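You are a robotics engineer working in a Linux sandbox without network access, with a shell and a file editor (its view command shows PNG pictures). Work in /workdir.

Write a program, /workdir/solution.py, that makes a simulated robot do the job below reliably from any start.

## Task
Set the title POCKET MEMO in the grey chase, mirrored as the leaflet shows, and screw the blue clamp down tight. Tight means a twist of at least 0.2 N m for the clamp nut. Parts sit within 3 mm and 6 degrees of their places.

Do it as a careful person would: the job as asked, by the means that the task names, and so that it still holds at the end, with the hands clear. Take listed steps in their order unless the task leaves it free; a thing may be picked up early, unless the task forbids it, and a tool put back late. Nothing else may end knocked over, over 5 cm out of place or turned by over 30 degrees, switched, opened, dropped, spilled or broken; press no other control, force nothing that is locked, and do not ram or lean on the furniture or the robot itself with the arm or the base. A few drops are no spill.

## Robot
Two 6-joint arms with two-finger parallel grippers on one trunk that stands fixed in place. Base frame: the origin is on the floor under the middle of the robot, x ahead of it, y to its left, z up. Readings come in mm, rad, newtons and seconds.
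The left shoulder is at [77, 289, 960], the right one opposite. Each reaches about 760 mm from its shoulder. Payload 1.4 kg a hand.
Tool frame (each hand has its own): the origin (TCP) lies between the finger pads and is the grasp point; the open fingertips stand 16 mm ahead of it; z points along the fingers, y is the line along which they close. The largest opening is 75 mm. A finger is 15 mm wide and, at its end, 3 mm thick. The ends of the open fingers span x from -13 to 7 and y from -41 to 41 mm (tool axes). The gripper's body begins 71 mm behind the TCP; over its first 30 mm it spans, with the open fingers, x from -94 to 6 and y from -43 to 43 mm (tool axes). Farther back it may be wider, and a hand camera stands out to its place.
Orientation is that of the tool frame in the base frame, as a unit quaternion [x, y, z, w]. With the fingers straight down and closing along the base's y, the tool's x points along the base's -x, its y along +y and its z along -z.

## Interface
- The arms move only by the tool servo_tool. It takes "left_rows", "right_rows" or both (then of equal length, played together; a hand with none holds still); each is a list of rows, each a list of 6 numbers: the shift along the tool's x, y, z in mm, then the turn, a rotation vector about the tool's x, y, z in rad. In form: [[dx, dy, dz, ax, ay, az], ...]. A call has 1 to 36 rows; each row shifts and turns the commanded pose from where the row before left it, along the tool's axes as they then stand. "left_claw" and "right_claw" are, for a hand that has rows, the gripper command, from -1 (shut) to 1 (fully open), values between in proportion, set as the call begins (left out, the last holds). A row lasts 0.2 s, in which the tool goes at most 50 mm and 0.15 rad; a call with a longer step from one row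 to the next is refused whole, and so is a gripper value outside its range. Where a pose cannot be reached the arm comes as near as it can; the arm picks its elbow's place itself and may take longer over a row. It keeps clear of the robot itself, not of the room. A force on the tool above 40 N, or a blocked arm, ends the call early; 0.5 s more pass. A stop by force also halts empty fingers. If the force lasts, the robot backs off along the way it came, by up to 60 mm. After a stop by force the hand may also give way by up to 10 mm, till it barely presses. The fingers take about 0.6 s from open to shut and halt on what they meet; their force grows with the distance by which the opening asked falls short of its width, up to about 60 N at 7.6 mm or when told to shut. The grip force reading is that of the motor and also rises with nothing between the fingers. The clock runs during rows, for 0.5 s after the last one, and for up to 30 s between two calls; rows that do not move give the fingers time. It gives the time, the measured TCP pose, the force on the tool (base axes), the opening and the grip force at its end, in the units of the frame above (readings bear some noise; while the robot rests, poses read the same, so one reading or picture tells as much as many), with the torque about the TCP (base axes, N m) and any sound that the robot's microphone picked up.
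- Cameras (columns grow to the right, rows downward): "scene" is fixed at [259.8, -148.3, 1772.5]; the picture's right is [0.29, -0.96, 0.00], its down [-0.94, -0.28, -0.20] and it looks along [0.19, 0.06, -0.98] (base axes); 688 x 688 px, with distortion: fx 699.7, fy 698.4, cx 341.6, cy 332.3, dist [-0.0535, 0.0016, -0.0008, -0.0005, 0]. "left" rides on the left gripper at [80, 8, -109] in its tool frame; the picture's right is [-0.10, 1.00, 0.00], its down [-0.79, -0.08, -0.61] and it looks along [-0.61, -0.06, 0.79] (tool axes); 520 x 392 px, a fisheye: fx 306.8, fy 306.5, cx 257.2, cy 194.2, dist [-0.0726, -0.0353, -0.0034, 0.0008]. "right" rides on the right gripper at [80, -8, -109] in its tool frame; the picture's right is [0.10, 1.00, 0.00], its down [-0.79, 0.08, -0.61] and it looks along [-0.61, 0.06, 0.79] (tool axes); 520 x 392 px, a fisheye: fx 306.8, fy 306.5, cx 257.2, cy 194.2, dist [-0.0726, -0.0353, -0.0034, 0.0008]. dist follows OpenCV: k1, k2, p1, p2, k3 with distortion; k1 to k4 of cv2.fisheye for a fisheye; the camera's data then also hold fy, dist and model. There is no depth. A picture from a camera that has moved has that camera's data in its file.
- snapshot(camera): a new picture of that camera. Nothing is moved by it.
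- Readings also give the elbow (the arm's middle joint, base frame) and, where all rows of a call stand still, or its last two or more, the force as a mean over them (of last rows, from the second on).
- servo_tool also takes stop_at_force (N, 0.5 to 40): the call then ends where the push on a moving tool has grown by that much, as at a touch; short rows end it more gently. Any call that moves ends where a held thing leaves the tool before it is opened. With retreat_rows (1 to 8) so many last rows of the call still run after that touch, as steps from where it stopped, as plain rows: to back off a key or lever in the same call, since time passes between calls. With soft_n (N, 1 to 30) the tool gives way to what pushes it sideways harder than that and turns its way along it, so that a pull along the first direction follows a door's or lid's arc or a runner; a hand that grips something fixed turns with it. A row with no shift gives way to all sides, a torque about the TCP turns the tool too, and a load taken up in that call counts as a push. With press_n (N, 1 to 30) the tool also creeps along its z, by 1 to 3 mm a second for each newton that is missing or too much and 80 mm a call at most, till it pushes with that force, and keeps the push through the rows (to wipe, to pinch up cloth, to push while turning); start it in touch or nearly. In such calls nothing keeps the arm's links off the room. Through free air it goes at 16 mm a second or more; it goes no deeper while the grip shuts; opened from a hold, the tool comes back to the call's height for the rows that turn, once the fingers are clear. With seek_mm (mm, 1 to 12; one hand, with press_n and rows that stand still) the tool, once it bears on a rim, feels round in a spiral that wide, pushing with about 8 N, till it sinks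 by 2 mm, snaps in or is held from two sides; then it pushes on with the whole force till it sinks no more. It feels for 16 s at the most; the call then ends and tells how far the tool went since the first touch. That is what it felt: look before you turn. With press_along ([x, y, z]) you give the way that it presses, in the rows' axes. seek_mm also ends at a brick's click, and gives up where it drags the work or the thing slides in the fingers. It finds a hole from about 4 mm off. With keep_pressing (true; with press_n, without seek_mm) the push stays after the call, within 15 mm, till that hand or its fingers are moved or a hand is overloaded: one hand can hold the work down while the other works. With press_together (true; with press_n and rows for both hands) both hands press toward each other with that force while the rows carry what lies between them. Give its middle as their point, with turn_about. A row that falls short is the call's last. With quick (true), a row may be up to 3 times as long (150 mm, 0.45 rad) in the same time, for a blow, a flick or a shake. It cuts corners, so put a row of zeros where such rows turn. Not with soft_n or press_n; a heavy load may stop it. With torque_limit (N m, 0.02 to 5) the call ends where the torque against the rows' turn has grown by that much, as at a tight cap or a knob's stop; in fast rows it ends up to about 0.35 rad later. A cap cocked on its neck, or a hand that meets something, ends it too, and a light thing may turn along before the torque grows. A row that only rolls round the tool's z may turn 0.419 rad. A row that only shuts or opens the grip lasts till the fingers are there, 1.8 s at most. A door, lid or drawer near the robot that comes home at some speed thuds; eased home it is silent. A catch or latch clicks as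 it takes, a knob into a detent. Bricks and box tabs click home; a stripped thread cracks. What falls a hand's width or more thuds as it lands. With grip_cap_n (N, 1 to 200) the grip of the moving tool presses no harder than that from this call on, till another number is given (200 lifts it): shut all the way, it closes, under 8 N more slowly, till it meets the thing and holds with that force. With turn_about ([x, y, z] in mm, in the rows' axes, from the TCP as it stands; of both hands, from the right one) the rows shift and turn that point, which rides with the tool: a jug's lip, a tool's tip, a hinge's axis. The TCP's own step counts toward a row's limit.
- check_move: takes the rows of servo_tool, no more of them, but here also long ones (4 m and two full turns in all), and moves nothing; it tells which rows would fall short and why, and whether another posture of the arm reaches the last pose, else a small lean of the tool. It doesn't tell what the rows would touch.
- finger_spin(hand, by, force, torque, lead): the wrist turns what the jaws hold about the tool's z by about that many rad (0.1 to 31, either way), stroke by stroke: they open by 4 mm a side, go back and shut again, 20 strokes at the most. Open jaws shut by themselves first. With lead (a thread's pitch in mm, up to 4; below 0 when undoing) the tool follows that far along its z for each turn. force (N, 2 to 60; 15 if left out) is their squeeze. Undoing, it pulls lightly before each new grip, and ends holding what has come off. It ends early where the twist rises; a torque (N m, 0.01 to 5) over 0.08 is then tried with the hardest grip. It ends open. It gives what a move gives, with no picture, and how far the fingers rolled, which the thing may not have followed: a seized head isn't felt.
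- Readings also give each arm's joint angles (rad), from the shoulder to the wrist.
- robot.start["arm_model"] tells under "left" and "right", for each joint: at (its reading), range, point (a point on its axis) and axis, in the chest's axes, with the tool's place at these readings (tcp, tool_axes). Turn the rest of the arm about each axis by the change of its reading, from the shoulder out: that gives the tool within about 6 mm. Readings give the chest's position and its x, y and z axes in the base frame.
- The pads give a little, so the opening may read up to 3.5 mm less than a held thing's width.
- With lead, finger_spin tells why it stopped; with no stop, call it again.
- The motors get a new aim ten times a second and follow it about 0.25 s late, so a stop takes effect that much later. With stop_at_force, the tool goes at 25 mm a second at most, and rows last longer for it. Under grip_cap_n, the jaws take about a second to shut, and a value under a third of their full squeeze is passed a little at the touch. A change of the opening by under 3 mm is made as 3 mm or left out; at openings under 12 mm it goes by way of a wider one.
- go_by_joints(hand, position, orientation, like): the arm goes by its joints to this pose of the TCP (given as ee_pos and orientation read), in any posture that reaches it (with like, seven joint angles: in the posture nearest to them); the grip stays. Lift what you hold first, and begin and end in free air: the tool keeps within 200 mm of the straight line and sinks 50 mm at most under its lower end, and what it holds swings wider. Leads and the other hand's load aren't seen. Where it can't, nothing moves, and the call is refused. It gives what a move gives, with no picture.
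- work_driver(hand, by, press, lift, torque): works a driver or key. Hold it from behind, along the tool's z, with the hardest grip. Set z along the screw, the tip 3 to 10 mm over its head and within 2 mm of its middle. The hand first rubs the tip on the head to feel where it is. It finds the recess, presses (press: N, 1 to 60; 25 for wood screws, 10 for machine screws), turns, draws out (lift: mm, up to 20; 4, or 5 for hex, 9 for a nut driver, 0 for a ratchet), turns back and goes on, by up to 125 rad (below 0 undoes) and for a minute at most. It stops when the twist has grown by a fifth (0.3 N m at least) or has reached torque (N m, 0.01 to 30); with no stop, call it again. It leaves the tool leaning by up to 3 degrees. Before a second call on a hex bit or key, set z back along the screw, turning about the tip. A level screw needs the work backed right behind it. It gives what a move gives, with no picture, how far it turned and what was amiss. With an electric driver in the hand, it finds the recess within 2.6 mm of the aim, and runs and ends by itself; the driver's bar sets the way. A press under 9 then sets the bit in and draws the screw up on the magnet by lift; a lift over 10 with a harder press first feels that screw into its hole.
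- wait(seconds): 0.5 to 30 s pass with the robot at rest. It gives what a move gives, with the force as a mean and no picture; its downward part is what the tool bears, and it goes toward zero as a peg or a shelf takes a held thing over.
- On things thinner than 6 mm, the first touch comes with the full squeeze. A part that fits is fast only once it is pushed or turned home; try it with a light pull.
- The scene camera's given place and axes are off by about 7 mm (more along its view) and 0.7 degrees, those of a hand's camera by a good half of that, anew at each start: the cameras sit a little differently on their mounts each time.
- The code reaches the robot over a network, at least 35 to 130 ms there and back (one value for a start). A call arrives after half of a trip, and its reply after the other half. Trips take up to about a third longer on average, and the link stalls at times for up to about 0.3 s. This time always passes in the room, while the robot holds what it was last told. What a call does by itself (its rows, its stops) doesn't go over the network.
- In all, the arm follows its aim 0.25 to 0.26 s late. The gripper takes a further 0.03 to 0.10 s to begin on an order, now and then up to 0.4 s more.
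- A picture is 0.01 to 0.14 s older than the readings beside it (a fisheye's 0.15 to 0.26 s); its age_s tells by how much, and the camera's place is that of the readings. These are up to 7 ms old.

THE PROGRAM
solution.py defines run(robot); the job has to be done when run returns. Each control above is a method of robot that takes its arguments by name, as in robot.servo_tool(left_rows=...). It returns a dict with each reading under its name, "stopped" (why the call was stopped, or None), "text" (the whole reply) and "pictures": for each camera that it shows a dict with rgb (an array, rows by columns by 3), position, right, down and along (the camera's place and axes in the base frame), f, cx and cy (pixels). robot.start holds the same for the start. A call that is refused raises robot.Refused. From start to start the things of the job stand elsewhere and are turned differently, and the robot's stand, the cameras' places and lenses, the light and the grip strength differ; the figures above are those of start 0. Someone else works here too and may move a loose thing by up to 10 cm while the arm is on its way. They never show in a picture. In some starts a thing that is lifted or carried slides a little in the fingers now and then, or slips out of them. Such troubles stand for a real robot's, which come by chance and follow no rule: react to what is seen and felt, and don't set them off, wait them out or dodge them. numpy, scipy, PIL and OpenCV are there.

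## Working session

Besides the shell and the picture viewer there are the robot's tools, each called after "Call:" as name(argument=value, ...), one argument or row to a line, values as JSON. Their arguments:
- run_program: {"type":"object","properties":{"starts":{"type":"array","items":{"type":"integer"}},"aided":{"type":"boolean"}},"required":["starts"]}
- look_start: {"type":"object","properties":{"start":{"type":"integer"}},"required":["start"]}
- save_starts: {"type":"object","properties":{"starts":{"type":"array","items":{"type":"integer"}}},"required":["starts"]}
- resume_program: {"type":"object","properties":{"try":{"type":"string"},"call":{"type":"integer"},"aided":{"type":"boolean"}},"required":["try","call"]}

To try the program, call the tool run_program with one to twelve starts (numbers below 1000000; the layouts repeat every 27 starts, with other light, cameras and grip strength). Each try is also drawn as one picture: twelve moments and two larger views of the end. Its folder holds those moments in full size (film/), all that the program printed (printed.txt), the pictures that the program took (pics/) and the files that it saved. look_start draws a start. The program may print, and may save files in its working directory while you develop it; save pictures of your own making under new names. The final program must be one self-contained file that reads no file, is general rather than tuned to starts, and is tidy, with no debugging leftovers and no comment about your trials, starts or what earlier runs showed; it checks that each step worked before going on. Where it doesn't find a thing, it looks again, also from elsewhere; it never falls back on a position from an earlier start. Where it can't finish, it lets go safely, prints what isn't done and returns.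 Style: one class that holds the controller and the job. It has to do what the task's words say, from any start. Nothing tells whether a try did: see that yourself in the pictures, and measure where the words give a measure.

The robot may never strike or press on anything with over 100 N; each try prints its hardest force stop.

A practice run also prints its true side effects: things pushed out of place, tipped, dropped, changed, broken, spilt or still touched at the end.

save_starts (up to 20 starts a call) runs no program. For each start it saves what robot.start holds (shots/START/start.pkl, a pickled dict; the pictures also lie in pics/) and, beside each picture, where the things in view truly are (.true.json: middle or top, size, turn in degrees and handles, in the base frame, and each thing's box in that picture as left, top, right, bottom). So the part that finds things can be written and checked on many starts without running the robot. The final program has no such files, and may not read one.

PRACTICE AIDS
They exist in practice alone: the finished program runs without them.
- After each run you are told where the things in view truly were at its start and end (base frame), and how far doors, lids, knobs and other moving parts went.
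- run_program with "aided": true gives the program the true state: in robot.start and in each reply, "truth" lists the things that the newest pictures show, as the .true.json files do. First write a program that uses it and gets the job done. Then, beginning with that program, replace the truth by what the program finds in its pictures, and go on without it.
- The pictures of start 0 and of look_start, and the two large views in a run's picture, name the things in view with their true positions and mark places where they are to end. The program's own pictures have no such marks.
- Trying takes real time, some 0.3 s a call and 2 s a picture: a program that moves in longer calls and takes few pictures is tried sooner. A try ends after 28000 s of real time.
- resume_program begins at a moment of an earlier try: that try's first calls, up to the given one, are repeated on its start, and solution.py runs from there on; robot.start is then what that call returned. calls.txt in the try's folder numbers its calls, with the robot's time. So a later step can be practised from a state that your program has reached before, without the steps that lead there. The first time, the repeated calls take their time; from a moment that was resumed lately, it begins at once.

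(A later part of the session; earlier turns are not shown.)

```bash
cd /workdir/dev; sed -n 1,380p p5.py
```

```text
# ---------------------------------------------------------------- the controller and the job

WEIGHT = dict(chase=13.5, clamp=.8, nut=.4, spacer=.2)    # N; a letter weighs as the nut does
HOLES = dict(clamp=np.array([HOLE[0], 0, CLAMP[1, 0, 2]]), nut=-Z * NUT_HEIGHT / 2)
MOUTH = -9.            # where a block's leading face comes down: beside the outer rail, short of the middle one
THREAD = 6.            # how far the nut has to run down
KNURL = 10.            # the fingertips' height in the chase when they turn the nut, clear of the clamp's tongue
STROKE_END, LIGHT_GRIP, TIGHT = 1.7, 10, .36    # rad, N, N m; the torque allows for the friction that is read with it
OUTER_LOOKS = ((-8, 570, 860, 25, 0), (-8, 520, 860, 15, 0), (-8, 450, 860, 5, 0), (-8, 380, 880, -5, 0),
               (-8, 270, 880, -10, 0), (0, 400, 860, 0, -85))    # swing, reach, height, pitch and roll
INNER_LOOKS = ((40, 270, 880, -10, 0), (38, 380, 880, -5, 0), (35, 450, 860, 5, 0), (32, 520, 860, 15, 0),
               (27, 570, 860, 25, 0), (20, 480, 850, 0, 85))
ATTEMPTS = 30
PARK, DRAWN_IN = (-25, 300, 900, 0, 0), (0, 330, 900, 0, 0)


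def posture(hand, swing, out, height, pitch, roll):
    """The joints for a tool this far out, with swing and roll counted inward, in degrees."""
    swing, roll = -SIDE[hand] * radians([swing, roll])
    place = SHOULDER[hand] + about(Z, swing) @ (out, 0, 0)
    return inverse(hand, frame(tool_axes(swing + roll, radians(pitch)), [*place[:2], height]))


def eased(count):
    return (1 - np.cos(pi * np.arange(1, count + 1) / count)) / 2


def ramped(rows):
    """Shares of a way that takes so many rows at full speed, with a start and an end at less."""
    count = int(rows) + 3
    speeds = np.minimum(np.minimum(np.arange(1, count + 1), np.arange(count, 0, -1)), 3)
    return np.cumsum(speeds) / speeds.sum()


def paced(hand, waypoints, pace):
    """Joints for each row of a smooth move through the waypoints, at up to pace mm a row."""
    fine = np.vstack([np.linspace(a, b, 20, endpoint=False) for a, b in zip(waypoints, waypoints[1:])] + [waypoints[-1]])
    steps = between(forward(hand, fine[:-1]), forward(hand, fine[1:]))
    rows = np.r_[0, np.cumsum(np.maximum(norm(steps[:, :3], axis=1) / pace, norm(steps[:, 3:], axis=1) / .0031 / pace))]
    return np.stack([np.interp(ramped(rows[-1]) * rows[-1], rows, joint) for joint in fine.T], 1)


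def sits(thing, seat):
    """Whether a part is in this seat; the nut may still be high on its thread."""
    misses = between(seat, thing.pose @ twins(thing))
    height = THREAD + 2 if thing.kind == 'nut' else 2.5
    return ((norm(misses[:, :2], axis=1) < 3) & (abs(misses[:, 2]) < height) & (norm(misses[:, 3:], axis=1) < .15)).any()


def require(condition, trouble):
    if not condition:
        raise RuntimeError(trouble)


class Typesetter:
    """Drives the two soft arms by what their cameras see, and does the job with them."""

    def __init__(self, robot):
        self.robot = robot
        self.arms = [Record(hand=hand, errors=0 * ERRORS, learnt=0 * ERRORS, doubt=ERRORS, green=None, q=None,
                            play=0 * PLAY, leads=np.outer([-1, 1], FRICTION + PLAY), load=0., held=None) for hand in SIDE]
        self.things, self.phantoms, self.surveys = [], [], 0
        self.chase = self.ground = self.setter = self.last_held = None
        self.stud = STUD
        model_chase([])
        self.note(robot.start)
        for arm in self.arms:
            arm.command, arm.parked = arm.q, False
            arm.mount = arm.given = inv(forward(arm.hand, arm.q)) @ self.camera_pose(robot.start['pictures'][arm.hand])

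    # ------------------------------------------------------------ moving

    def note(self, reply):
        for arm in self.arms:
            R = Rotation.from_quat(reply[arm.hand + '_orientation']).as_matrix()
            q = inverse(arm.hand, frame(R, reply[arm.hand + '_ee_pos']))
            if arm.q is not None:
                arm.play = np.clip(arm.play + q - arm.q, -PLAY, PLAY)
            arm.q, arm.opening = q, reply[arm.hand + '_grip_width']

    def call(self, name, **arguments):
        reply = getattr(self.robot, name)(**arguments)
        self.note(reply)
        return reply

    def tool(self, arm):
        return true_tool(arm.hand, arm.q - arm.play, arm.errors)

    def anchor(self, arm):
        """Gives the arm its command outright, as the sum of many rows drifts."""
        pose = forward(arm.hand, arm.command)
        self.call('go_by_joints', hand=arm.hand, position=pose[:3, 3].tolist(),
                  orientation=Rotation.from_matrix(pose[:3, :3]).as_quat().tolist())

    def resync(self):
        """Makes the commanded poses known again after a stop, by sending the arms to where they are."""
        for arm in sorted(self.arms, key=lambda arm: arm.load):
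            arm.load *= arm.opening > 3
            arm.command = np.clip(arm.q + self.sag(arm, arm.q) * arm.load, LOWEST, HIGHEST)
            self.anchor(arm)

    def sag(self, arm, q):
        """How far each newton in the hand pulls the joints off their command."""
        return jacobian(arm.hand, q)[2] / STIFFNESS

    def commands(self, arm, path, loads=None):
        """The commands that draw the joints along the path against their friction and the load."""
        path = np.vstack([arm.q - arm.play, path])
        loads = np.r_[arm.load, np.full(len(path) - 1, arm.load) if loads is None else loads]
        sags = [self.sag(arm, q) * load if load else 0 for q, load in zip(path, loads)]
        lead, commands = np.clip((arm.command - path[0] - sags[0]) / drag(path[0]), *arm.leads), []
        for i, q in enumerate(path):
            ahead = path[i:] - path[max(i - 1, 0)]
            way = ahead[(abs(ahead) > 1.2e-3).argmax(0), range(6)]
            lead = np.where(abs(way) > 1.2e-3, np.where(way > 0, arm.leads[1], arm.leads[0]), lead)
            commands.append(q + lead * drag(q) + sags[i])
        arm.load = loads[-1]
        return np.clip(commands + LAG * np.diff(path, axis=0, append=path[-1:]), LOWEST, HIGHEST)

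    def play(self, plans, opening=None, **manner):
        """Runs the arms' commands together, a row each; a row that is too long is split."""
        count = max(len(commands) for _, commands in plans)
        table = np.stack([np.vstack([arm.command, commands] + [commands[-1]] * (count - len(commands)))
                          for arm, commands in plans], 1)
        while True:
            poses = np.stack([forward(arm.hand, table[:, i]) for i, (arm, _) in enumerate(plans)], 1)
            rows = between(np.eye(4), inv(poses[:-1]) @ poses[1:])
            long = np.flatnonzero(((norm(rows[..., :3], axis=2) > 49) | (norm(rows[..., 3:], axis=2) > .148)).any(1))
            if not len(long):
                break
            table = np.insert(table, long + 1, (table[long] + table[long + 1]) / 2, 0)
        for start in range(0, len(rows), 36):
            orders = {arm.hand + '_rows': rows[start:start + 36, i].tolist() for i, (arm, _) in enumerate(plans)}
            if opening is not None:
                orders.update({arm.hand + '_claw': min(opening / 37.5 - 1, 1) for arm, _ in plans})
            reply = self.call('servo_tool', **orders, **manner)
            for i, (arm, _) in enumerate(plans):
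                arm.command = table[min(start + 36, len(rows)), i]
            if reply['stopped'] or any(abs(arm.command - arm.q).max() > .3 + arm.load / 40 for arm, _ in plans):
                self.resync()
                require('torque_limit' in manner and reply['stopped'], reply['stopped'] or 'an arm has not followed its way')
                break
        return reply

    def set_fingers(self, arm, opening, force=200):
        self.play([(arm, [arm.command] * (1 if force == 200 else 4))], opening, grip_cap_n=force)

    def glide(self, arm, *goals, pace=9., early=1, free=True):
        """Moves the tool in straight lines, or with all but the height made good early."""
        before, poses = arm.q, []
        for start, goal in zip((self.tool(arm),) + goals, goals):
            step = between(start, goal)
            shares = eased(int(max(norm(step[:3]) / pace, norm(step[3:]) / .07)) + 2)[:, None]
            poses += list(nudged(start, (1 - (1 - shares) ** [early, early, 1, early, early, early]) * step))
        path = solve(arm, np.array(poses))
        require(leeway(path[-1]) > min(leeway(before), 0) - .03, 'a place is out of reach')
        self.play([(arm, self.commands(arm, np.vstack([path, path[-1]])))])
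        if free and arm.load < 1:
            self.learn_leads(arm, arm.q - before, path[-1] - path[len(path) // 2])

    def learn_leads(self, arm, moved, late):
        """Notes how far the joints that have slid through free air trail their commands."""
        trail = (arm.command - arm.q + arm.play - self.sag(arm, arm.q) * arm.load) / drag(arm.q) * np.sign(moved)
        for joint in np.flatnonzero((abs(moved) > FRICTION) & (moved * late > 0)):
            cell = int(moved[joint] > 0), joint
            lead = np.clip(trail[joint], -.5 * FRICTION[joint], 2.5 * FRICTION[joint]) * np.sign(moved[joint])
            arm.leads[cell] += .4 * (lead - arm.leads[cell])

    def press(self, arm, point, force):
        """Pushes for a moment at a point of what the arm holds, without turning it."""
        wrench = np.r_[force, np.cross(point - self.tool(arm)[:3, 3], force)]
        give = wrench @ jacobian(arm.hand, arm.q) / STIFFNESS
        self.play([(arm, arm.command + np.outer([.25, .5, .75, 1, 1, 1, .5, 0], give))])

    def lift(self, arm, height, **manner):
        self.glide(arm, shifted(self.tool(arm), height * Z), **manner)

    def weigh(self, arm, load):
        """Takes a load up or lets it down, staying in place."""
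        loads = np.linspace(arm.load, load, int(abs(load - arm.load) / 2.5) + 2)[1:]
        self.play([(arm, self.commands(arm, np.tile(arm.q - arm.play, (len(loads), 1)), loads))])

    def route(self, arm, goal):
        """Waypoints to the goal's joints, drawn in and up as far as the things between require."""
        ends = np.array([arm.q - arm.play, goal])
        drawn = np.where([1, 0, 0, 0, 0, 1], ends, posture(arm.hand, *DRAWN_IN))
        if self.ground is None:
            return ends
        heights, points = self.heights(arm.held), hand_points(arm.opening + 10, 0)
        if arm.held:
            points = np.vstack([points, carry(arm.carried, SHAPES[arm.held.kind].points)])
        for share in (0, .2, .4, .7, 1):
            waypoints = np.vstack([ends[0], ends + share * (drawn - ends), ends[1]])
            poses = true_tool(arm.hand, paced(arm.hand, waypoints, 10), arm.errors)
            away = np.minimum(*(norm(between(poses[end], poses) * (1, 1, 1, 90, 90, 90), axis=1) for end in (0, -1)))
            if (room(heights, shifted(poses, -np.minimum(away / 3, 12)[:, None] * Z), points) >= np.clip(away / 8 - 1, 0, 3.5)).all():
                break
        return waypoints

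    def swing(self, goals, opening=None):
        """Sends arms to new joints at speed."""
        self.play([(arm, self.commands(arm, paced(arm.hand, self.route(arm, q), 40))) for arm, q in goals], opening)
        for arm, _ in goals:
            arm.parked = False

    def park(self, arms):
        arms = [arm for arm in arms if not arm.parked]
        if arms:
            self.swing([(arm, posture(arm.hand, *PARK)) for arm in arms])
        for arm in arms:
            arm.parked = True

    def travel(self, arm, goal, opening=None):
        self.park([other for other in self.arms if other is not arm])
        q = solve(arm, goal)
        require(leeway(q) > -.03, 'a place is out of reach')
        self.swing([(arm, q)], opening)
        self.anchor(arm)

    # ------------------------------------------------------------ seeing

    @staticmethod
    def camera_pose(picture):
        axes = np.array([picture['right'], picture['down'], picture['along']]).T
        return frame(Rotation.from_matrix(axes).as_matrix(), picture['position'])

    def rest(self):
        """Waits until the arms stand still, as a picture is older than the readings."""
        for _ in range(5):
            before = [self.tool(arm) for arm in self.arms]
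            self.call('wait', seconds=.5)
            if max(norm(between(pose, self.tool(arm))[:3]) for pose, arm in zip(before, self.arms)) < 1:
                break

    def snap(self, arm):
        picture = self.robot.snapshot(camera=arm.hand)['pictures'][arm.hand]
        view = Record(arm=arm, rgb=picture['rgb'], tone=toned(picture['rgb']), field=None, slack=0 * SLACK,
                      focal=np.array([picture['f'], picture['fy']]), centre=np.array([picture['cx'], picture['cy']]),
                      dist=picture['dist'], q=inverse(arm.hand, self.camera_pose(picture) @ inv(arm.given)) - arm.play)
        self.develop(view)
        return view

    @staticmethod
    def develop(view):
        aim(view)
        view.tool = view.pose @ inv(view.arm.mount)
        view.free = free_pixels(view, view.tool, view.arm.opening, 3)

    def look(self, arm):
        self.rest()
        return self.snap(arm)

    def heights(self, without=None):
        return relief(self.ground, [thing for thing in self.things if thing is not without])

    def survey(self):
        """Looks over the whole table with both hands, each time from other places, and finds all anew."""
        views, change = [], np.array([5, -22, 0, 0, 8]) * (0, 1, .5, 1.5)[self.surveys % 4]
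        self.surveys += 1
        self.park(self.arms if self.ground else [])
        near = self.inspect() if self.last_held and self.setter else []
        for looks in zip(OUTER_LOOKS + INNER_LOOKS, INNER_LOOKS + OUTER_LOOKS):
            self.swing([(arm, posture(arm.hand, *(look + change))) for arm, look in zip(self.arms, looks)], 75)
            self.rest()
            views += [self.snap(arm) for arm in self.arms]
        for arm in self.arms:
            own = [view for view in views if view.arm is arm]
            if arm.mount is arm.given:
                mount = fit_mount(own, arm.given)
                require(mount is not None, "the fingers can't be made out")
                arm.mount = mount
            for view in own:
                self.develop(view)
            arm.green = table_hue(own)
        letters = calibrate(views, TABLE + np.array([0, BOARD] + [FLOOR] * bool(self.seated())))
        if self.ground is None:
            require(len(letters) > 3, 'too few letters are in sight')
            for arm in self.arms:
                arm.learnt, arm.doubt = arm.errors.copy(), ERRORS / 30
        self.find_all(views, near)

    def inspect(self):
        """Near views of the chase, in which a part that has got lost there would show."""
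        views = []
        for along, roll in ((-35, 0), (-15, .8), (-15, -.8)):
            tool = levelled(self.chase.pose) @ frame(tool_axes(pi + roll), (along, 0, 70))
            if leeway(solve(self.setter, tool)) > .03:
                self.travel(self.setter, tool, 75)
                views.append(self.look(self.setter))
        self.park(self.arms)
        return views

    def find_all(self, views, near):
        hues, odd, seen = overview(views)
        seated, known = self.seated(), [thing for thing in self.things[1:] if thing.known and thing.seat is None]
        boards, chase = find_boards(views, hues), find_chase(views, hues, 14 if seated else 0)
        if self.chase:
            again = search(in_sight(views, self.chase.pose[:3, 3], 4), 'chase', self.chase.pose, level_shifts(8, (-1.5, 0)), radians(4))
            chase = chase if chase and chase.score > again.score + .1 else again
        require(chase and chase.score > (.18 if self.chase else .25), 'the chase is not in sight')
        self.chase = part(chase)
        self.things = [self.chase] + seated
        self.move_seated()
        self.ground = chart(hues, seen, boards, self.things)
        if not any(thing.kind == 'clamp' for thing in seated):
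            clamp = find_clamp(views, hues, self.ground, [thing.pose[:2, 3] for thing in known if thing.kind == 'clamp'])
            self.things += [part(clamp)] if clamp and clamp.score > .25 else []
            self.ground = chart(hues, seen, boards, self.things)
        fits = find_pieces(views, odd, self.ground, self.things)
        for thing in (thing for thing in known if thing.kind != 'clamp'):
            fit = search(in_sight(views, thing.pose[:3, 3], 5), thing.kind, thing.pose, level_shifts(4), 0, self.things)
            fits.append(Record(kind=fit.kind, pose=fit.pose, nick=thing.nick, score=2 * fit.score))
        if near and self.last_held.kind not in HANDLES:
            for view in near:
                fit = search([view], 'chase', self.chase.pose, sidelong_shifts(view, self.chase.pose[:3, 3], 6), radians(2))
                view.pose = self.chase.pose @ inv(fit.pose) @ view.pose
                for thing in self.things[1:]:
                    hide(view, thing)
            fits += find_strays(near, self.last_held.kind, self.ground, self.things)
        self.things = take_stock(fits, self.things, self.phantoms)

    def seated(self):
        return [thing for thing in self.things if thing.seat is not None]

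    def move_seated(self):
        for thing in self.seated():
            thing.pose = self.chase.pose @ thing.seat

    def note_seat(self, thing):
        pose = inv(self.chase.pose) @ thing.pose
        thing.seat = frame(p=pose[:3, 3])
        if thing.kind == 'clamp':
            self.stud = np.r_[carry(pose, HOLE)[:2], STUD[2]]
        model_chase(self.seated())

    def track(self, view, thing, reach=7, turn=radians(10), least=.36):
        """Finds a part again in a near view, about where it should be."""
        guess, others = thing.pose, around([other for other in self.things if other is not thing and other.seat is None], thing.pose)
        if not leans(guess) and thing.seat is None:
            levels = np.zeros(1) if thing is self.chase else levels_near(self.ground, guess[:3, 3])
            settled = rested(thing.kind, levelled(guess), TABLE + levels)
            guess = settled if abs(settled[2, 3] - guess[2, 3]) < 5 else guess
        fit = search([view], thing.kind, guess, sidelong_shifts(view, guess[:3, 3], reach), turn * (thing.kind != 'nut'), others)
        found = fit.score > (.22 if thing is self.chase else least) and fit.count > min(.25 * len(SHAPES[thing.kind].points), 60)
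        if thing.kind in GLYPHS and facing(view, fit.pose, Z * TYPE_HEIGHT / 2, Z) > 1.1:
            scores = read_face([view], fit.pose)[0]
            own = scores[list(GLYPHS).index(thing.kind), 0]
            if scores.max() > max(own + .1, .7):
                named = name_block([view], fit, others)
                thing.kind, thing.pose, thing.known = named.kind, named.pose, True
                require(False, f'a block turns out to be {thing.kind}')
            found |= own > .7
        thing.known = found
        self.phantoms += [] if found else [(thing.kind, thing.pose)]
        require(found, f'the {thing.kind} is not where it was')
        thing.pose = fit.pose
        if thing is self.chase:
            self.move_seated()
        return fit

    def check_grip(self, view):
        """Sees how the part sits between the fingers."""
        arm, thing, axes = view.arm, view.arm.held, view.tool[:3, :3]
        require(abs(arm.opening - arm.width + 1.3) < 3, f'the {thing.kind} has slipped out of the fingers')
        spread = np.kron(np.eye(2), axes) @ np.diag([1, .4, 1.5, *radians([.5, 2, .5])])
        guess = view.tool @ arm.carried
        shifts = grid(span(4, 1), span(1, 1), span(7, 1)).reshape(-1, 3)
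        turns = span(radians(24), radians(4))
        support, count = sweep([view], thing.kind, guess, turns, shifts @ axes.T, axis=axes[:, 1])
        merit = support / (count + 10) - .002 * (shifts ** 2 @ (2, 1, .5)) - .5 * turns[:, None] ** 2
        turn, shift = np.unravel_index(merit.argmax(), merit.shape)
        fit = refine([view], thing.kind, nudged(guess, np.r_[axes @ shifts[shift], turns[turn] * axes[:, 1]]), spread)
        if fit.score > .35:
            arm.carried = inv(view.tool) @ fit.pose
        thing.pose = view.tool @ arm.carried
        return fit

    # ------------------------------------------------------------ taking and putting
```

```bash
cd /workdir/dev; sed -n 380,760p p5.py
```

```text
    # ------------------------------------------------------------ taking and putting

    def take(self, grip, thing):
        """Comes down on a part, correcting by sight, and shuts the fingers on it."""
        arm, planned = grip.arm, thing.pose
        self.travel(arm, shifted(grip.tool, HOVER * Z), grip.opening)
        down, tolerance = False, np.array([3, 4.5, 2.2] if thing.kind == 'clamp' else [2, 3, 2.2])
        for attempt in range(7):
            view = self.look(arm)
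            self.track(view, thing, *((5, radians(10), .28) if attempt else (10,)))
            change = between(planned, thing.pose) * (1, 1, 1, 0, 0, 1)
            goal = nudged(planned, change) @ inv(planned) @ grip.tool
            miss = between(view.tool, goal)
            if down and (abs(miss[:3] @ goal[:3, :3]) < tolerance).all() and abs(miss[5]) < .06:
                break
            if down:
                tolerance += .5
                self.lift(arm, 28 + miss[2])
            down = down or attempt > 1 or (norm(miss[:2]) < 6 and abs(miss[5]) < .15)
            self.glide(arm, goal if down else shifted(goal, HOVER * Z), early=3)
        else:
            require(False, f"the hand doesn't get to the {thing.kind}")
        arm.carried = inv(view.tool) @ goal @ grip.carried
        arm.carried[1, 3] = grip.carried[1, 3]
        arm.carried[:3, :3] = grip.carried[:3, :3]
        self.last_held, thing.known = thing, False
        self.set_fingers(arm, 0)
        require(abs(arm.opening - grip.width + 1.3) < (5.5 if thing.kind == 'block' else 3.3),
                f'the fingers have missed the {thing.kind}')
        arm.held, arm.grip, arm.width = thing, grip, arm.opening + 1.3

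    def pick(self, grip, thing):
        self.take(grip, thing)
        grip.arm.load = WEIGHT.get(thing.kind, WEIGHT['nut'])
        self.lift(grip.arm, HOVER)
        self.check_grip(self.look(grip.arm))

    def release(self, arm, gap=11):
        """Opens the fingers a little and draws the hand up."""
        self.weigh(arm, 0)
        arm.held.pose, arm.held = self.tool(arm) @ arm.carried, None
        self.set_fingers(arm, arm.width + gap)
        self.lift(arm, HOVER)

    def put(self, arm, tool):
        """Sets what the arm holds down on the table."""
        thing = arm.held
        self.travel(arm, shifted(tool, HOVER * Z))
        self.check_grip(self.look(arm))
        for depth in (1, 3):
            self.glide(arm, shifted(tool, (TABLE - depth - extent(thing.kind, tool @ arm.carried)[0]) * Z), free=False)
            if extent(thing.kind, self.tool(arm) @ arm.carried)[0] < TABLE + 2:
                break
        self.release(arm)
        thing.pose = levelled(thing.pose)
        self.track(self.look(arm), thing, 9, radians(20))

    def spots(self, thing, heights, keep_out=False):
        near = SHOULDER[self.setter.hand][:2] + (280, -100 * SIDE[self.setter.hand])
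        return free_spots(thing.kind, self.ground, heights, covered([self.chase], 12) | keep_out, near, 60)

    def stage(self, thing, keep_out=False):
        """Brings a part nearer to standing upright, in the open, and turned as the setter needs it."""
        heights, best = self.heights(thing), None
        spots = self.spots(thing, heights, keep_out)
        for grip in sorted((grip for arm in self.arms for grip in grips(arm, thing, heights)), key=lambda grip: grip.cost):
            if best and grip.cost > best.total - 1.5:
                break
            place = set_down(grip, thing, spots, heights, self.setter)
            if place and (not best or grip.cost + place.cost < best.total):
                best = Record(grip=grip, place=place, total=grip.cost + place.cost)
        require(best, f'no hand gets at the {thing.kind}')
        self.pick(best.grip, thing)
        self.put_aside(best.grip.arm, best.place.tool, keep_out)

    def put_aside(self, arm, fallback, keep_out=False):
        heights, arm.grip.carried = self.heights(arm.held), arm.carried
        place = set_down(arm.grip, arm.held, self.spots(arm.held, heights, keep_out), heights, self.setter)
        self.put(arm, place.tool if place else fallback)

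    # ------------------------------------------------------------ the chase

    def site_chase(self):
        """Brings the chase to where one arm reaches all of it well."""
        for _ in range(12):
            self.setter = min(self.arms, key=lambda arm: awkwardness(arm, self.chase.pose))
            if awkwardness(self.setter, self.chase.pose) < 2.5 + self.surveys / 2 + 8 * bool(self.seated()):
                return
            heights, best = self.heights(self.chase), None
            holds = [grip for arm in self.arms for grip in grips(arm, self.chase, heights)]
            pieces = [thing for thing in self.things if thing is not self.chase and thing.seat is None]
            for site in sorted(sites(self.arms, self.ground, pieces), key=lambda site: site.cost):
                if best and site.cost > best.total - 3:
                    break
                for grip in holds:
                    way = haul(grip, self.chase, site, heights)
                    if way and (not best or site.cost + grip.cost + way.cost < best.total):
                        best = Record(site=site, grip=grip, way=way, total=site.cost + grip.cost + way.cost)
            if not best and self.seated():
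                return
            require(best, "the chase can't be brought within reach")
            self.setter = min(self.arms, key=lambda arm: awkwardness(arm, best.site.pose))
            if best.site.blockers:
                self.stage(best.site.blockers[0], footprint(best.site.pose, CHASE[0], 22))
            else:
                self.carry_chase(best.grip, best.way)
        require(False, "the chase doesn't come to its place")

    def carry_chase(self, grip, way):
        arm = grip.arm
        self.take(grip, self.chase)
        self.weigh(arm, WEIGHT['chase'])
        for _ in range(3):
            self.glide(arm, shifted(way.tools[0], way.lift * Z), pace=6)
            sag = self.sag(arm, arm.q)
            arm.load += (way.tools[0, 2, 3] + way.lift - self.tool(arm)[2, 3]) / (sag ** 2 @ STIFFNESS)
            require(7 < arm.load < 22, "the chase doesn't come up")
            if self.tool(arm)[2, 3] > way.tools[0, 2, 3] + way.lift - 4:
                break
        path = solve(arm, shifted(way.tools, way.lift * Z))
        self.play([(arm, self.commands(arm, paced(arm.hand, np.vstack([arm.q - arm.play, path[1:]]), 18)))])
        self.glide(arm, way.tools[-1], pace=5)
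        self.release(arm, 10)
        self.track(self.look(arm), self.chase, 14, radians(7))

    # ------------------------------------------------------------ setting

    def fetch(self, kind):
        """Gets a part of this kind into the setter's hand, held for setting."""
        for _ in range(9):
            fitting = [thing for thing in self.things if thing.kind == kind and thing.seat is None]
            if not fitting and kind in GLYPHS:
                unread = [thing for thing in self.things if thing.kind == 'block']
                require(unread, f'no {kind} is in sight')
                self.identify(unread[0])
                continue
            require(fitting, f'no {kind} is in sight')
            options = [(thing, *setting_grips(self.setter, thing, thing.pose[None], self.heights(thing))) for thing in fitting]
            thing, (tool,), (cost,) = min(options, key=lambda option: self.bother(option[0], option[2][0]))
            if kind == 'O' and thing.pose[2, 2] > .9 and not thing.nick and self.find_nick(thing):
                continue
            if cost > 2.2:
                self.stage(thing)
                continue
            width, carried = setting_width(kind), inv(setting_grip(kind))
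            thing.pose = tool @ carried
            self.pick(Record(arm=self.setter, tool=tool, opening=width + 16, width=width, carried=carried, pitch=0), thing)
            return thing
        require(False, f"the {kind} doesn't come to hand")

    def bother(self, thing, cost):
        """How much work a part is likely to make; one that lies on the chase has to go anyway."""
        far = min(norm(thing.pose[:2, 3] - place[:2]) for place in SHOULDER.values())
        return min(cost, 3) + 2 * (abs(thing.pose[2, 2]) < .7) + far / 400 - 9 * over(self.chase, thing.pose[:3, 3])

    def peek(self, point, yaws):
        """A near view of a point, looking along one of the yaws as nearly as an arm can; None if none gets there."""
        yaw, turn, pitch, height = grid(yaws, span(1.6, .2), radians(np.arange(0, 41, 10)), [35, 50]).reshape(-1, 4).T
        R = tool_axes(yaw + turn, pitch)
        tools = frame(R, point + R @ (-15, 0, 0) + height[:, None] * Z)
        rooms = room(self.heights(), shifted(tools, -8 * Z), hand_points(75, 75))
        costs = [unease(leeway(solve(arm, tools)), rooms) + 2 * turn ** 2 + 3 * (pitch - .4) ** 2 + height / 50 for arm in self.arms]
        arm, best = np.unravel_index(np.argmin(costs), np.shape(costs))
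        if not np.isfinite(costs[arm][best]):
            return None
        self.travel(self.arms[arm], tools[best], 75)
        return self.look(self.arms[arm])

    def identify(self, thing):
        """Reads the letter on a block that doesn't stand upright, or else turns the block up."""
        for _ in range(2):
            view = self.peek(thing.pose[:3, 3], [heading(-thing.pose[:3, 2])])
            if not view:
                break
            named = name_block([view], self.track(view, thing), around(self.things, thing.pose))
            thing.kind, thing.pose = named.kind, named.pose
            if named.kind != 'block':
                return
        self.stage(thing)

    def find_nick(self, thing):
        """Tells which way round a standing O is, from the groove in one of its sides."""
        for swerve in (0, .4, -.4):
            view = self.peek(thing.pose[:3, 3], heading(thing.pose[:3, 1]) + swerve + np.array([0, pi]))
            if not view:
                return False
            self.track(view, thing)
            side = np.sign(carry(inv(thing.pose), view.pose[:3, 3])[1])
            thing.nick += side * np.clip((.035 - nick_depth(view, thing.pose, side)) / .035, -1.5, 1.5)
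            if abs(thing.nick) >= 1:
                break
        thing.pose, thing.nick = thing.pose @ frame(ROLLS[0 if thing.nick > 0 else 2]), 1
        return True

    def sight(self, arm):
        """Sees the part in the hand and the chase in one picture, and returns the part's pose in the chase."""
        view = self.look(arm)
        self.check_grip(view)
        hide(view, arm.held)
        self.track(view, self.chase, 5, radians(2))
        return inv(self.chase.pose) @ arm.held.pose

    def steer(self, arm, *places, pace=5, early=1, free=False):
        """Takes the part in the hand through these places in the chase, and tells what it lacks to the last."""
        self.glide(arm, *(self.chase.pose @ frame(p=place) @ inv(arm.carried) for place in places), pace=pace, early=early, free=free)
        return places[-1] - (inv(self.chase.pose) @ self.tool(arm) @ arm.carried)[:3, 3]

    def hover(self, arm, place, tolerance):
        """Brings the part in the hand over a place in the chase."""
        above = np.add(place, 32 * Z)
        tool = self.chase.pose @ frame(p=above) @ inv(arm.carried)
        if norm(between(self.tool(arm), tool)[:3]) > 15:
            self.travel(arm, tool)
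        for _ in range(4):
            miss = between(self.sight(arm), frame(p=above))
            if norm(miss[:2]) < tolerance and abs(miss[5]) < .07:
                return
            self.steer(arm, above, pace=9, free=True)
        require(False, f"the {arm.held.kind} doesn't come over the chase")

    def slide_in(self, arm, home):
        """Lowers a block before its slot's mouth, leans it on the outer rail and slides it home along that."""
        kind, outward = arm.held.kind, np.sign(home[1]) * Y
        mouth = np.array([MOUTH - WIDTH[kind] / 2, home[1], home[2] + 4])
        self.hover(arm, mouth - 4 * outward, 6)
        for lean in (3.5, 5, 2.5):
            require(self.steer(arm, mouth - 4 * outward, pace=7, early=3)[2] > -6, f'the {kind} stands on something')
            lack = self.steer(arm, mouth + lean * outward, mouth + lean * outward + 18 * X, pace=4)[0]
            if lack < 7 or self.sight(arm)[0, 3] > mouth[0] + 8:
                break
            self.steer(arm, mouth - 4 * outward + 25 * Z)
            self.sight(arm)
        else:
            require(False, f"the {kind} doesn't go into its slot")
        self.steer(arm, home + 3 * X + 2 * Z)
        self.press(arm, carry(self.chase.pose, home), 5 * self.chase.pose[:3, 0])
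        self.steer(arm, home + X)

    def thread(self, arm):
        """Puts the hole of the held part over the stud; the clamp comes down a little clear of the rows."""
        hole = HOLES[arm.held.kind]
        wanted = self.stud - hole + 3 * Z - 2 * X * (arm.held.kind == 'clamp')
        for attempt in range(9):
            self.hover(arm, wanted, 6)
            self.steer(arm, wanted, pace=7, early=3, free=True)
            miss = self.sight(arm)[:3, 3] - wanted
            if norm(miss[:2]) < 1.6 + .3 * attempt:
                self.call('servo_tool', **{arm.hand + '_rows': [[0] * 6] * 2}, press_n=4, seek_mm=5)
                self.resync()
                miss = carry(self.sight(arm), hole) - self.stud
                if norm(miss[:2]) < 3 and miss[2] < -2:
                    return
            self.lift(arm, 30)
        require(False, f"the {arm.held.kind} doesn't go over the stud")

    def fill(self, kind, seat):
        """Sets a part in its seat, unless one has come to stand there, and sees that it stays."""
        arm = self.setter
        for thing in self.things[1:]:
            if thing.seat is None and over(self.chase, thing.pose[:3, 3]):
                if thing.kind == kind and sits(thing, self.chase.pose @ seat):
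                    return self.note_seat(thing)
                if thing.kind != kind:
                    self.stage(thing)
        thing = self.fetch(kind)
        if kind in HOLES:
            self.thread(arm)
            self.steer(arm, seat[:3, 3] + (4 if kind == 'nut' else -2) * Z, pace=3)
        else:
            self.slide_in(arm, seat[:3, 3])
        self.release(arm, 8)
        self.confirm(thing, shifted(seat, THREAD * Z * (kind == 'nut')))

    def on_stud(self, rolls, tips):
        """Tool poses about the stud, with the fingertips at these heights in the chase."""
        stud = carry(self.chase.pose, self.stud * (1, 1, 0))
        R = tool_axes(heading(stud - SHOULDER[self.setter.hand]) + rolls)
        return frame(R, stud + 1.5 * R[..., 0] + np.multiply.outer(tips + FINGER[0, 2], Z))

    def twist(self, arm, roll, tips, pace):
        """Rolls the hand about the stud and returns the torque that it meets."""
        start = between(self.on_stud(0, 0), self.tool(arm))[[5, 2]]
        shares = np.r_[ramped(abs(roll - start[0]) / pace), 1]
        path = solve(arm, self.on_stud(*(start + np.outer(shares, (roll, tips) - start)).T))
        return self.play([(arm, self.commands(arm, path))], torque_limit=.6)[arm.hand + '_torque'][2]

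    def screw_down(self, seat):
        """Runs the nut down in strokes, with a grip so light that it slips at the end, then tightens it."""
        arm, nut = self.setter, next(thing for thing in self.seated() if thing.kind == 'nut')
        self.travel(arm, shifted(self.on_stud(STROKE_END, KNURL), HOVER * Z), 40)
        self.confirm(nut, nut.seat)
        self.glide(arm, self.on_stud(STROKE_END, KNURL), early=3)
        for stroke in range(24):
            self.anchor(arm)
            self.track(self.look(arm), self.chase, 4, radians(3))
            self.set_fingers(arm, 0, LIGHT_GRIP)
            require(abs(arm.opening - 2 * NUT_RADIUS) < 3, 'the fingers have missed the nut')
            self.twist(arm, -STROKE_END + .5 * (stroke > 7), KNURL - 1.5, .11)
            tight = stroke > 7 and self.tighten(arm)
            self.set_fingers(arm, 40)
            if tight:
                self.lift(arm, HOVER)
                self.confirm(nut, seat)
                return require(nut.seat[2, 3] < seat[2, 3] + 3, 'the nut has stuck on its way down')
            self.twist(arm, STROKE_END, KNURL, .13)
        require(False, "the nut doesn't get tight")

    def tighten(self, arm):
        """Turns the nut a little farther with the full grip, and tells whether it has got tight."""
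        self.set_fingers(arm, 0)
        torques = []
        for roll in np.linspace(.42, 0, 7) - STROKE_END:
            torques.append(self.twist(arm, roll, KNURL - 1.5, .04))
            if min(torques[-2:]) > TIGHT and len(torques) > 1:
                return True
        return False

    def confirm(self, thing, seat):
        """Sees that a part stands in its seat, and notes how."""
        view = self.look(self.setter)
        self.track(view, self.chase, 5, radians(2))
        thing.seat, thing.pose = seat, self.chase.pose @ seat
        try:
            self.track(view, thing, 4, radians(5), .25)
            require(sits(thing, self.chase.pose @ seat), f'the {thing.kind} is not in its seat')
        except RuntimeError:
            thing.seat = None
            raise
        self.note_seat(thing)

    # ------------------------------------------------------------ the job

    def recover(self):
        """Puts down what the hands still hold and draws them up."""
        self.resync()
        for arm in self.arms:
            if arm.held and arm.opening < arm.width - 5:
                arm.held, arm.load = None, 0
            if arm.held is self.chase is not None:
                self.glide(arm, shifted(self.tool(arm), (TABLE + FLOOR - (self.tool(arm) @ arm.carried)[2, 3]) * Z), pace=5)
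                self.release(arm)
            if self.tool(arm)[2, 3] < TABLE + 70:
                if not arm.held:
                    self.set_fingers(arm, arm.opening + 8)
                self.lift(arm, HOVER, free=False)
            if arm.held:
                self.put_aside(arm, arm.grip.tool)

    def work(self):
        """Does the job; after any trouble it frees the hands, finds all anew and goes on from what is done."""
        order = list(seats())
        for _ in range(ATTEMPTS):
            try:
                self.recover()
                self.survey()
                self.site_chase()
                for kind, seat in order[len(self.seated()):]:
                    self.fill(kind, seat)
                self.screw_down(order[-1][1])
                print('The title is set and the clamp is tight.')
                break
            except Exception as trouble:
                print('Looking again:', trouble)
        else:
            print('Not done:', ', '.join([f'setting the {kind}' for kind, _ in order[len(self.seated()):]] + ['tightening the nut']))
        self.withdraw()

    def withdraw(self):
        """Leaves the hands empty and clear of the work."""
        for _ in range(3):
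            try:
                self.recover()
                return self.park(self.arms)
            except Exception as trouble:
                print('The hands are not clear yet:', trouble)


def run(robot):
    Typesetter(robot).work()
```

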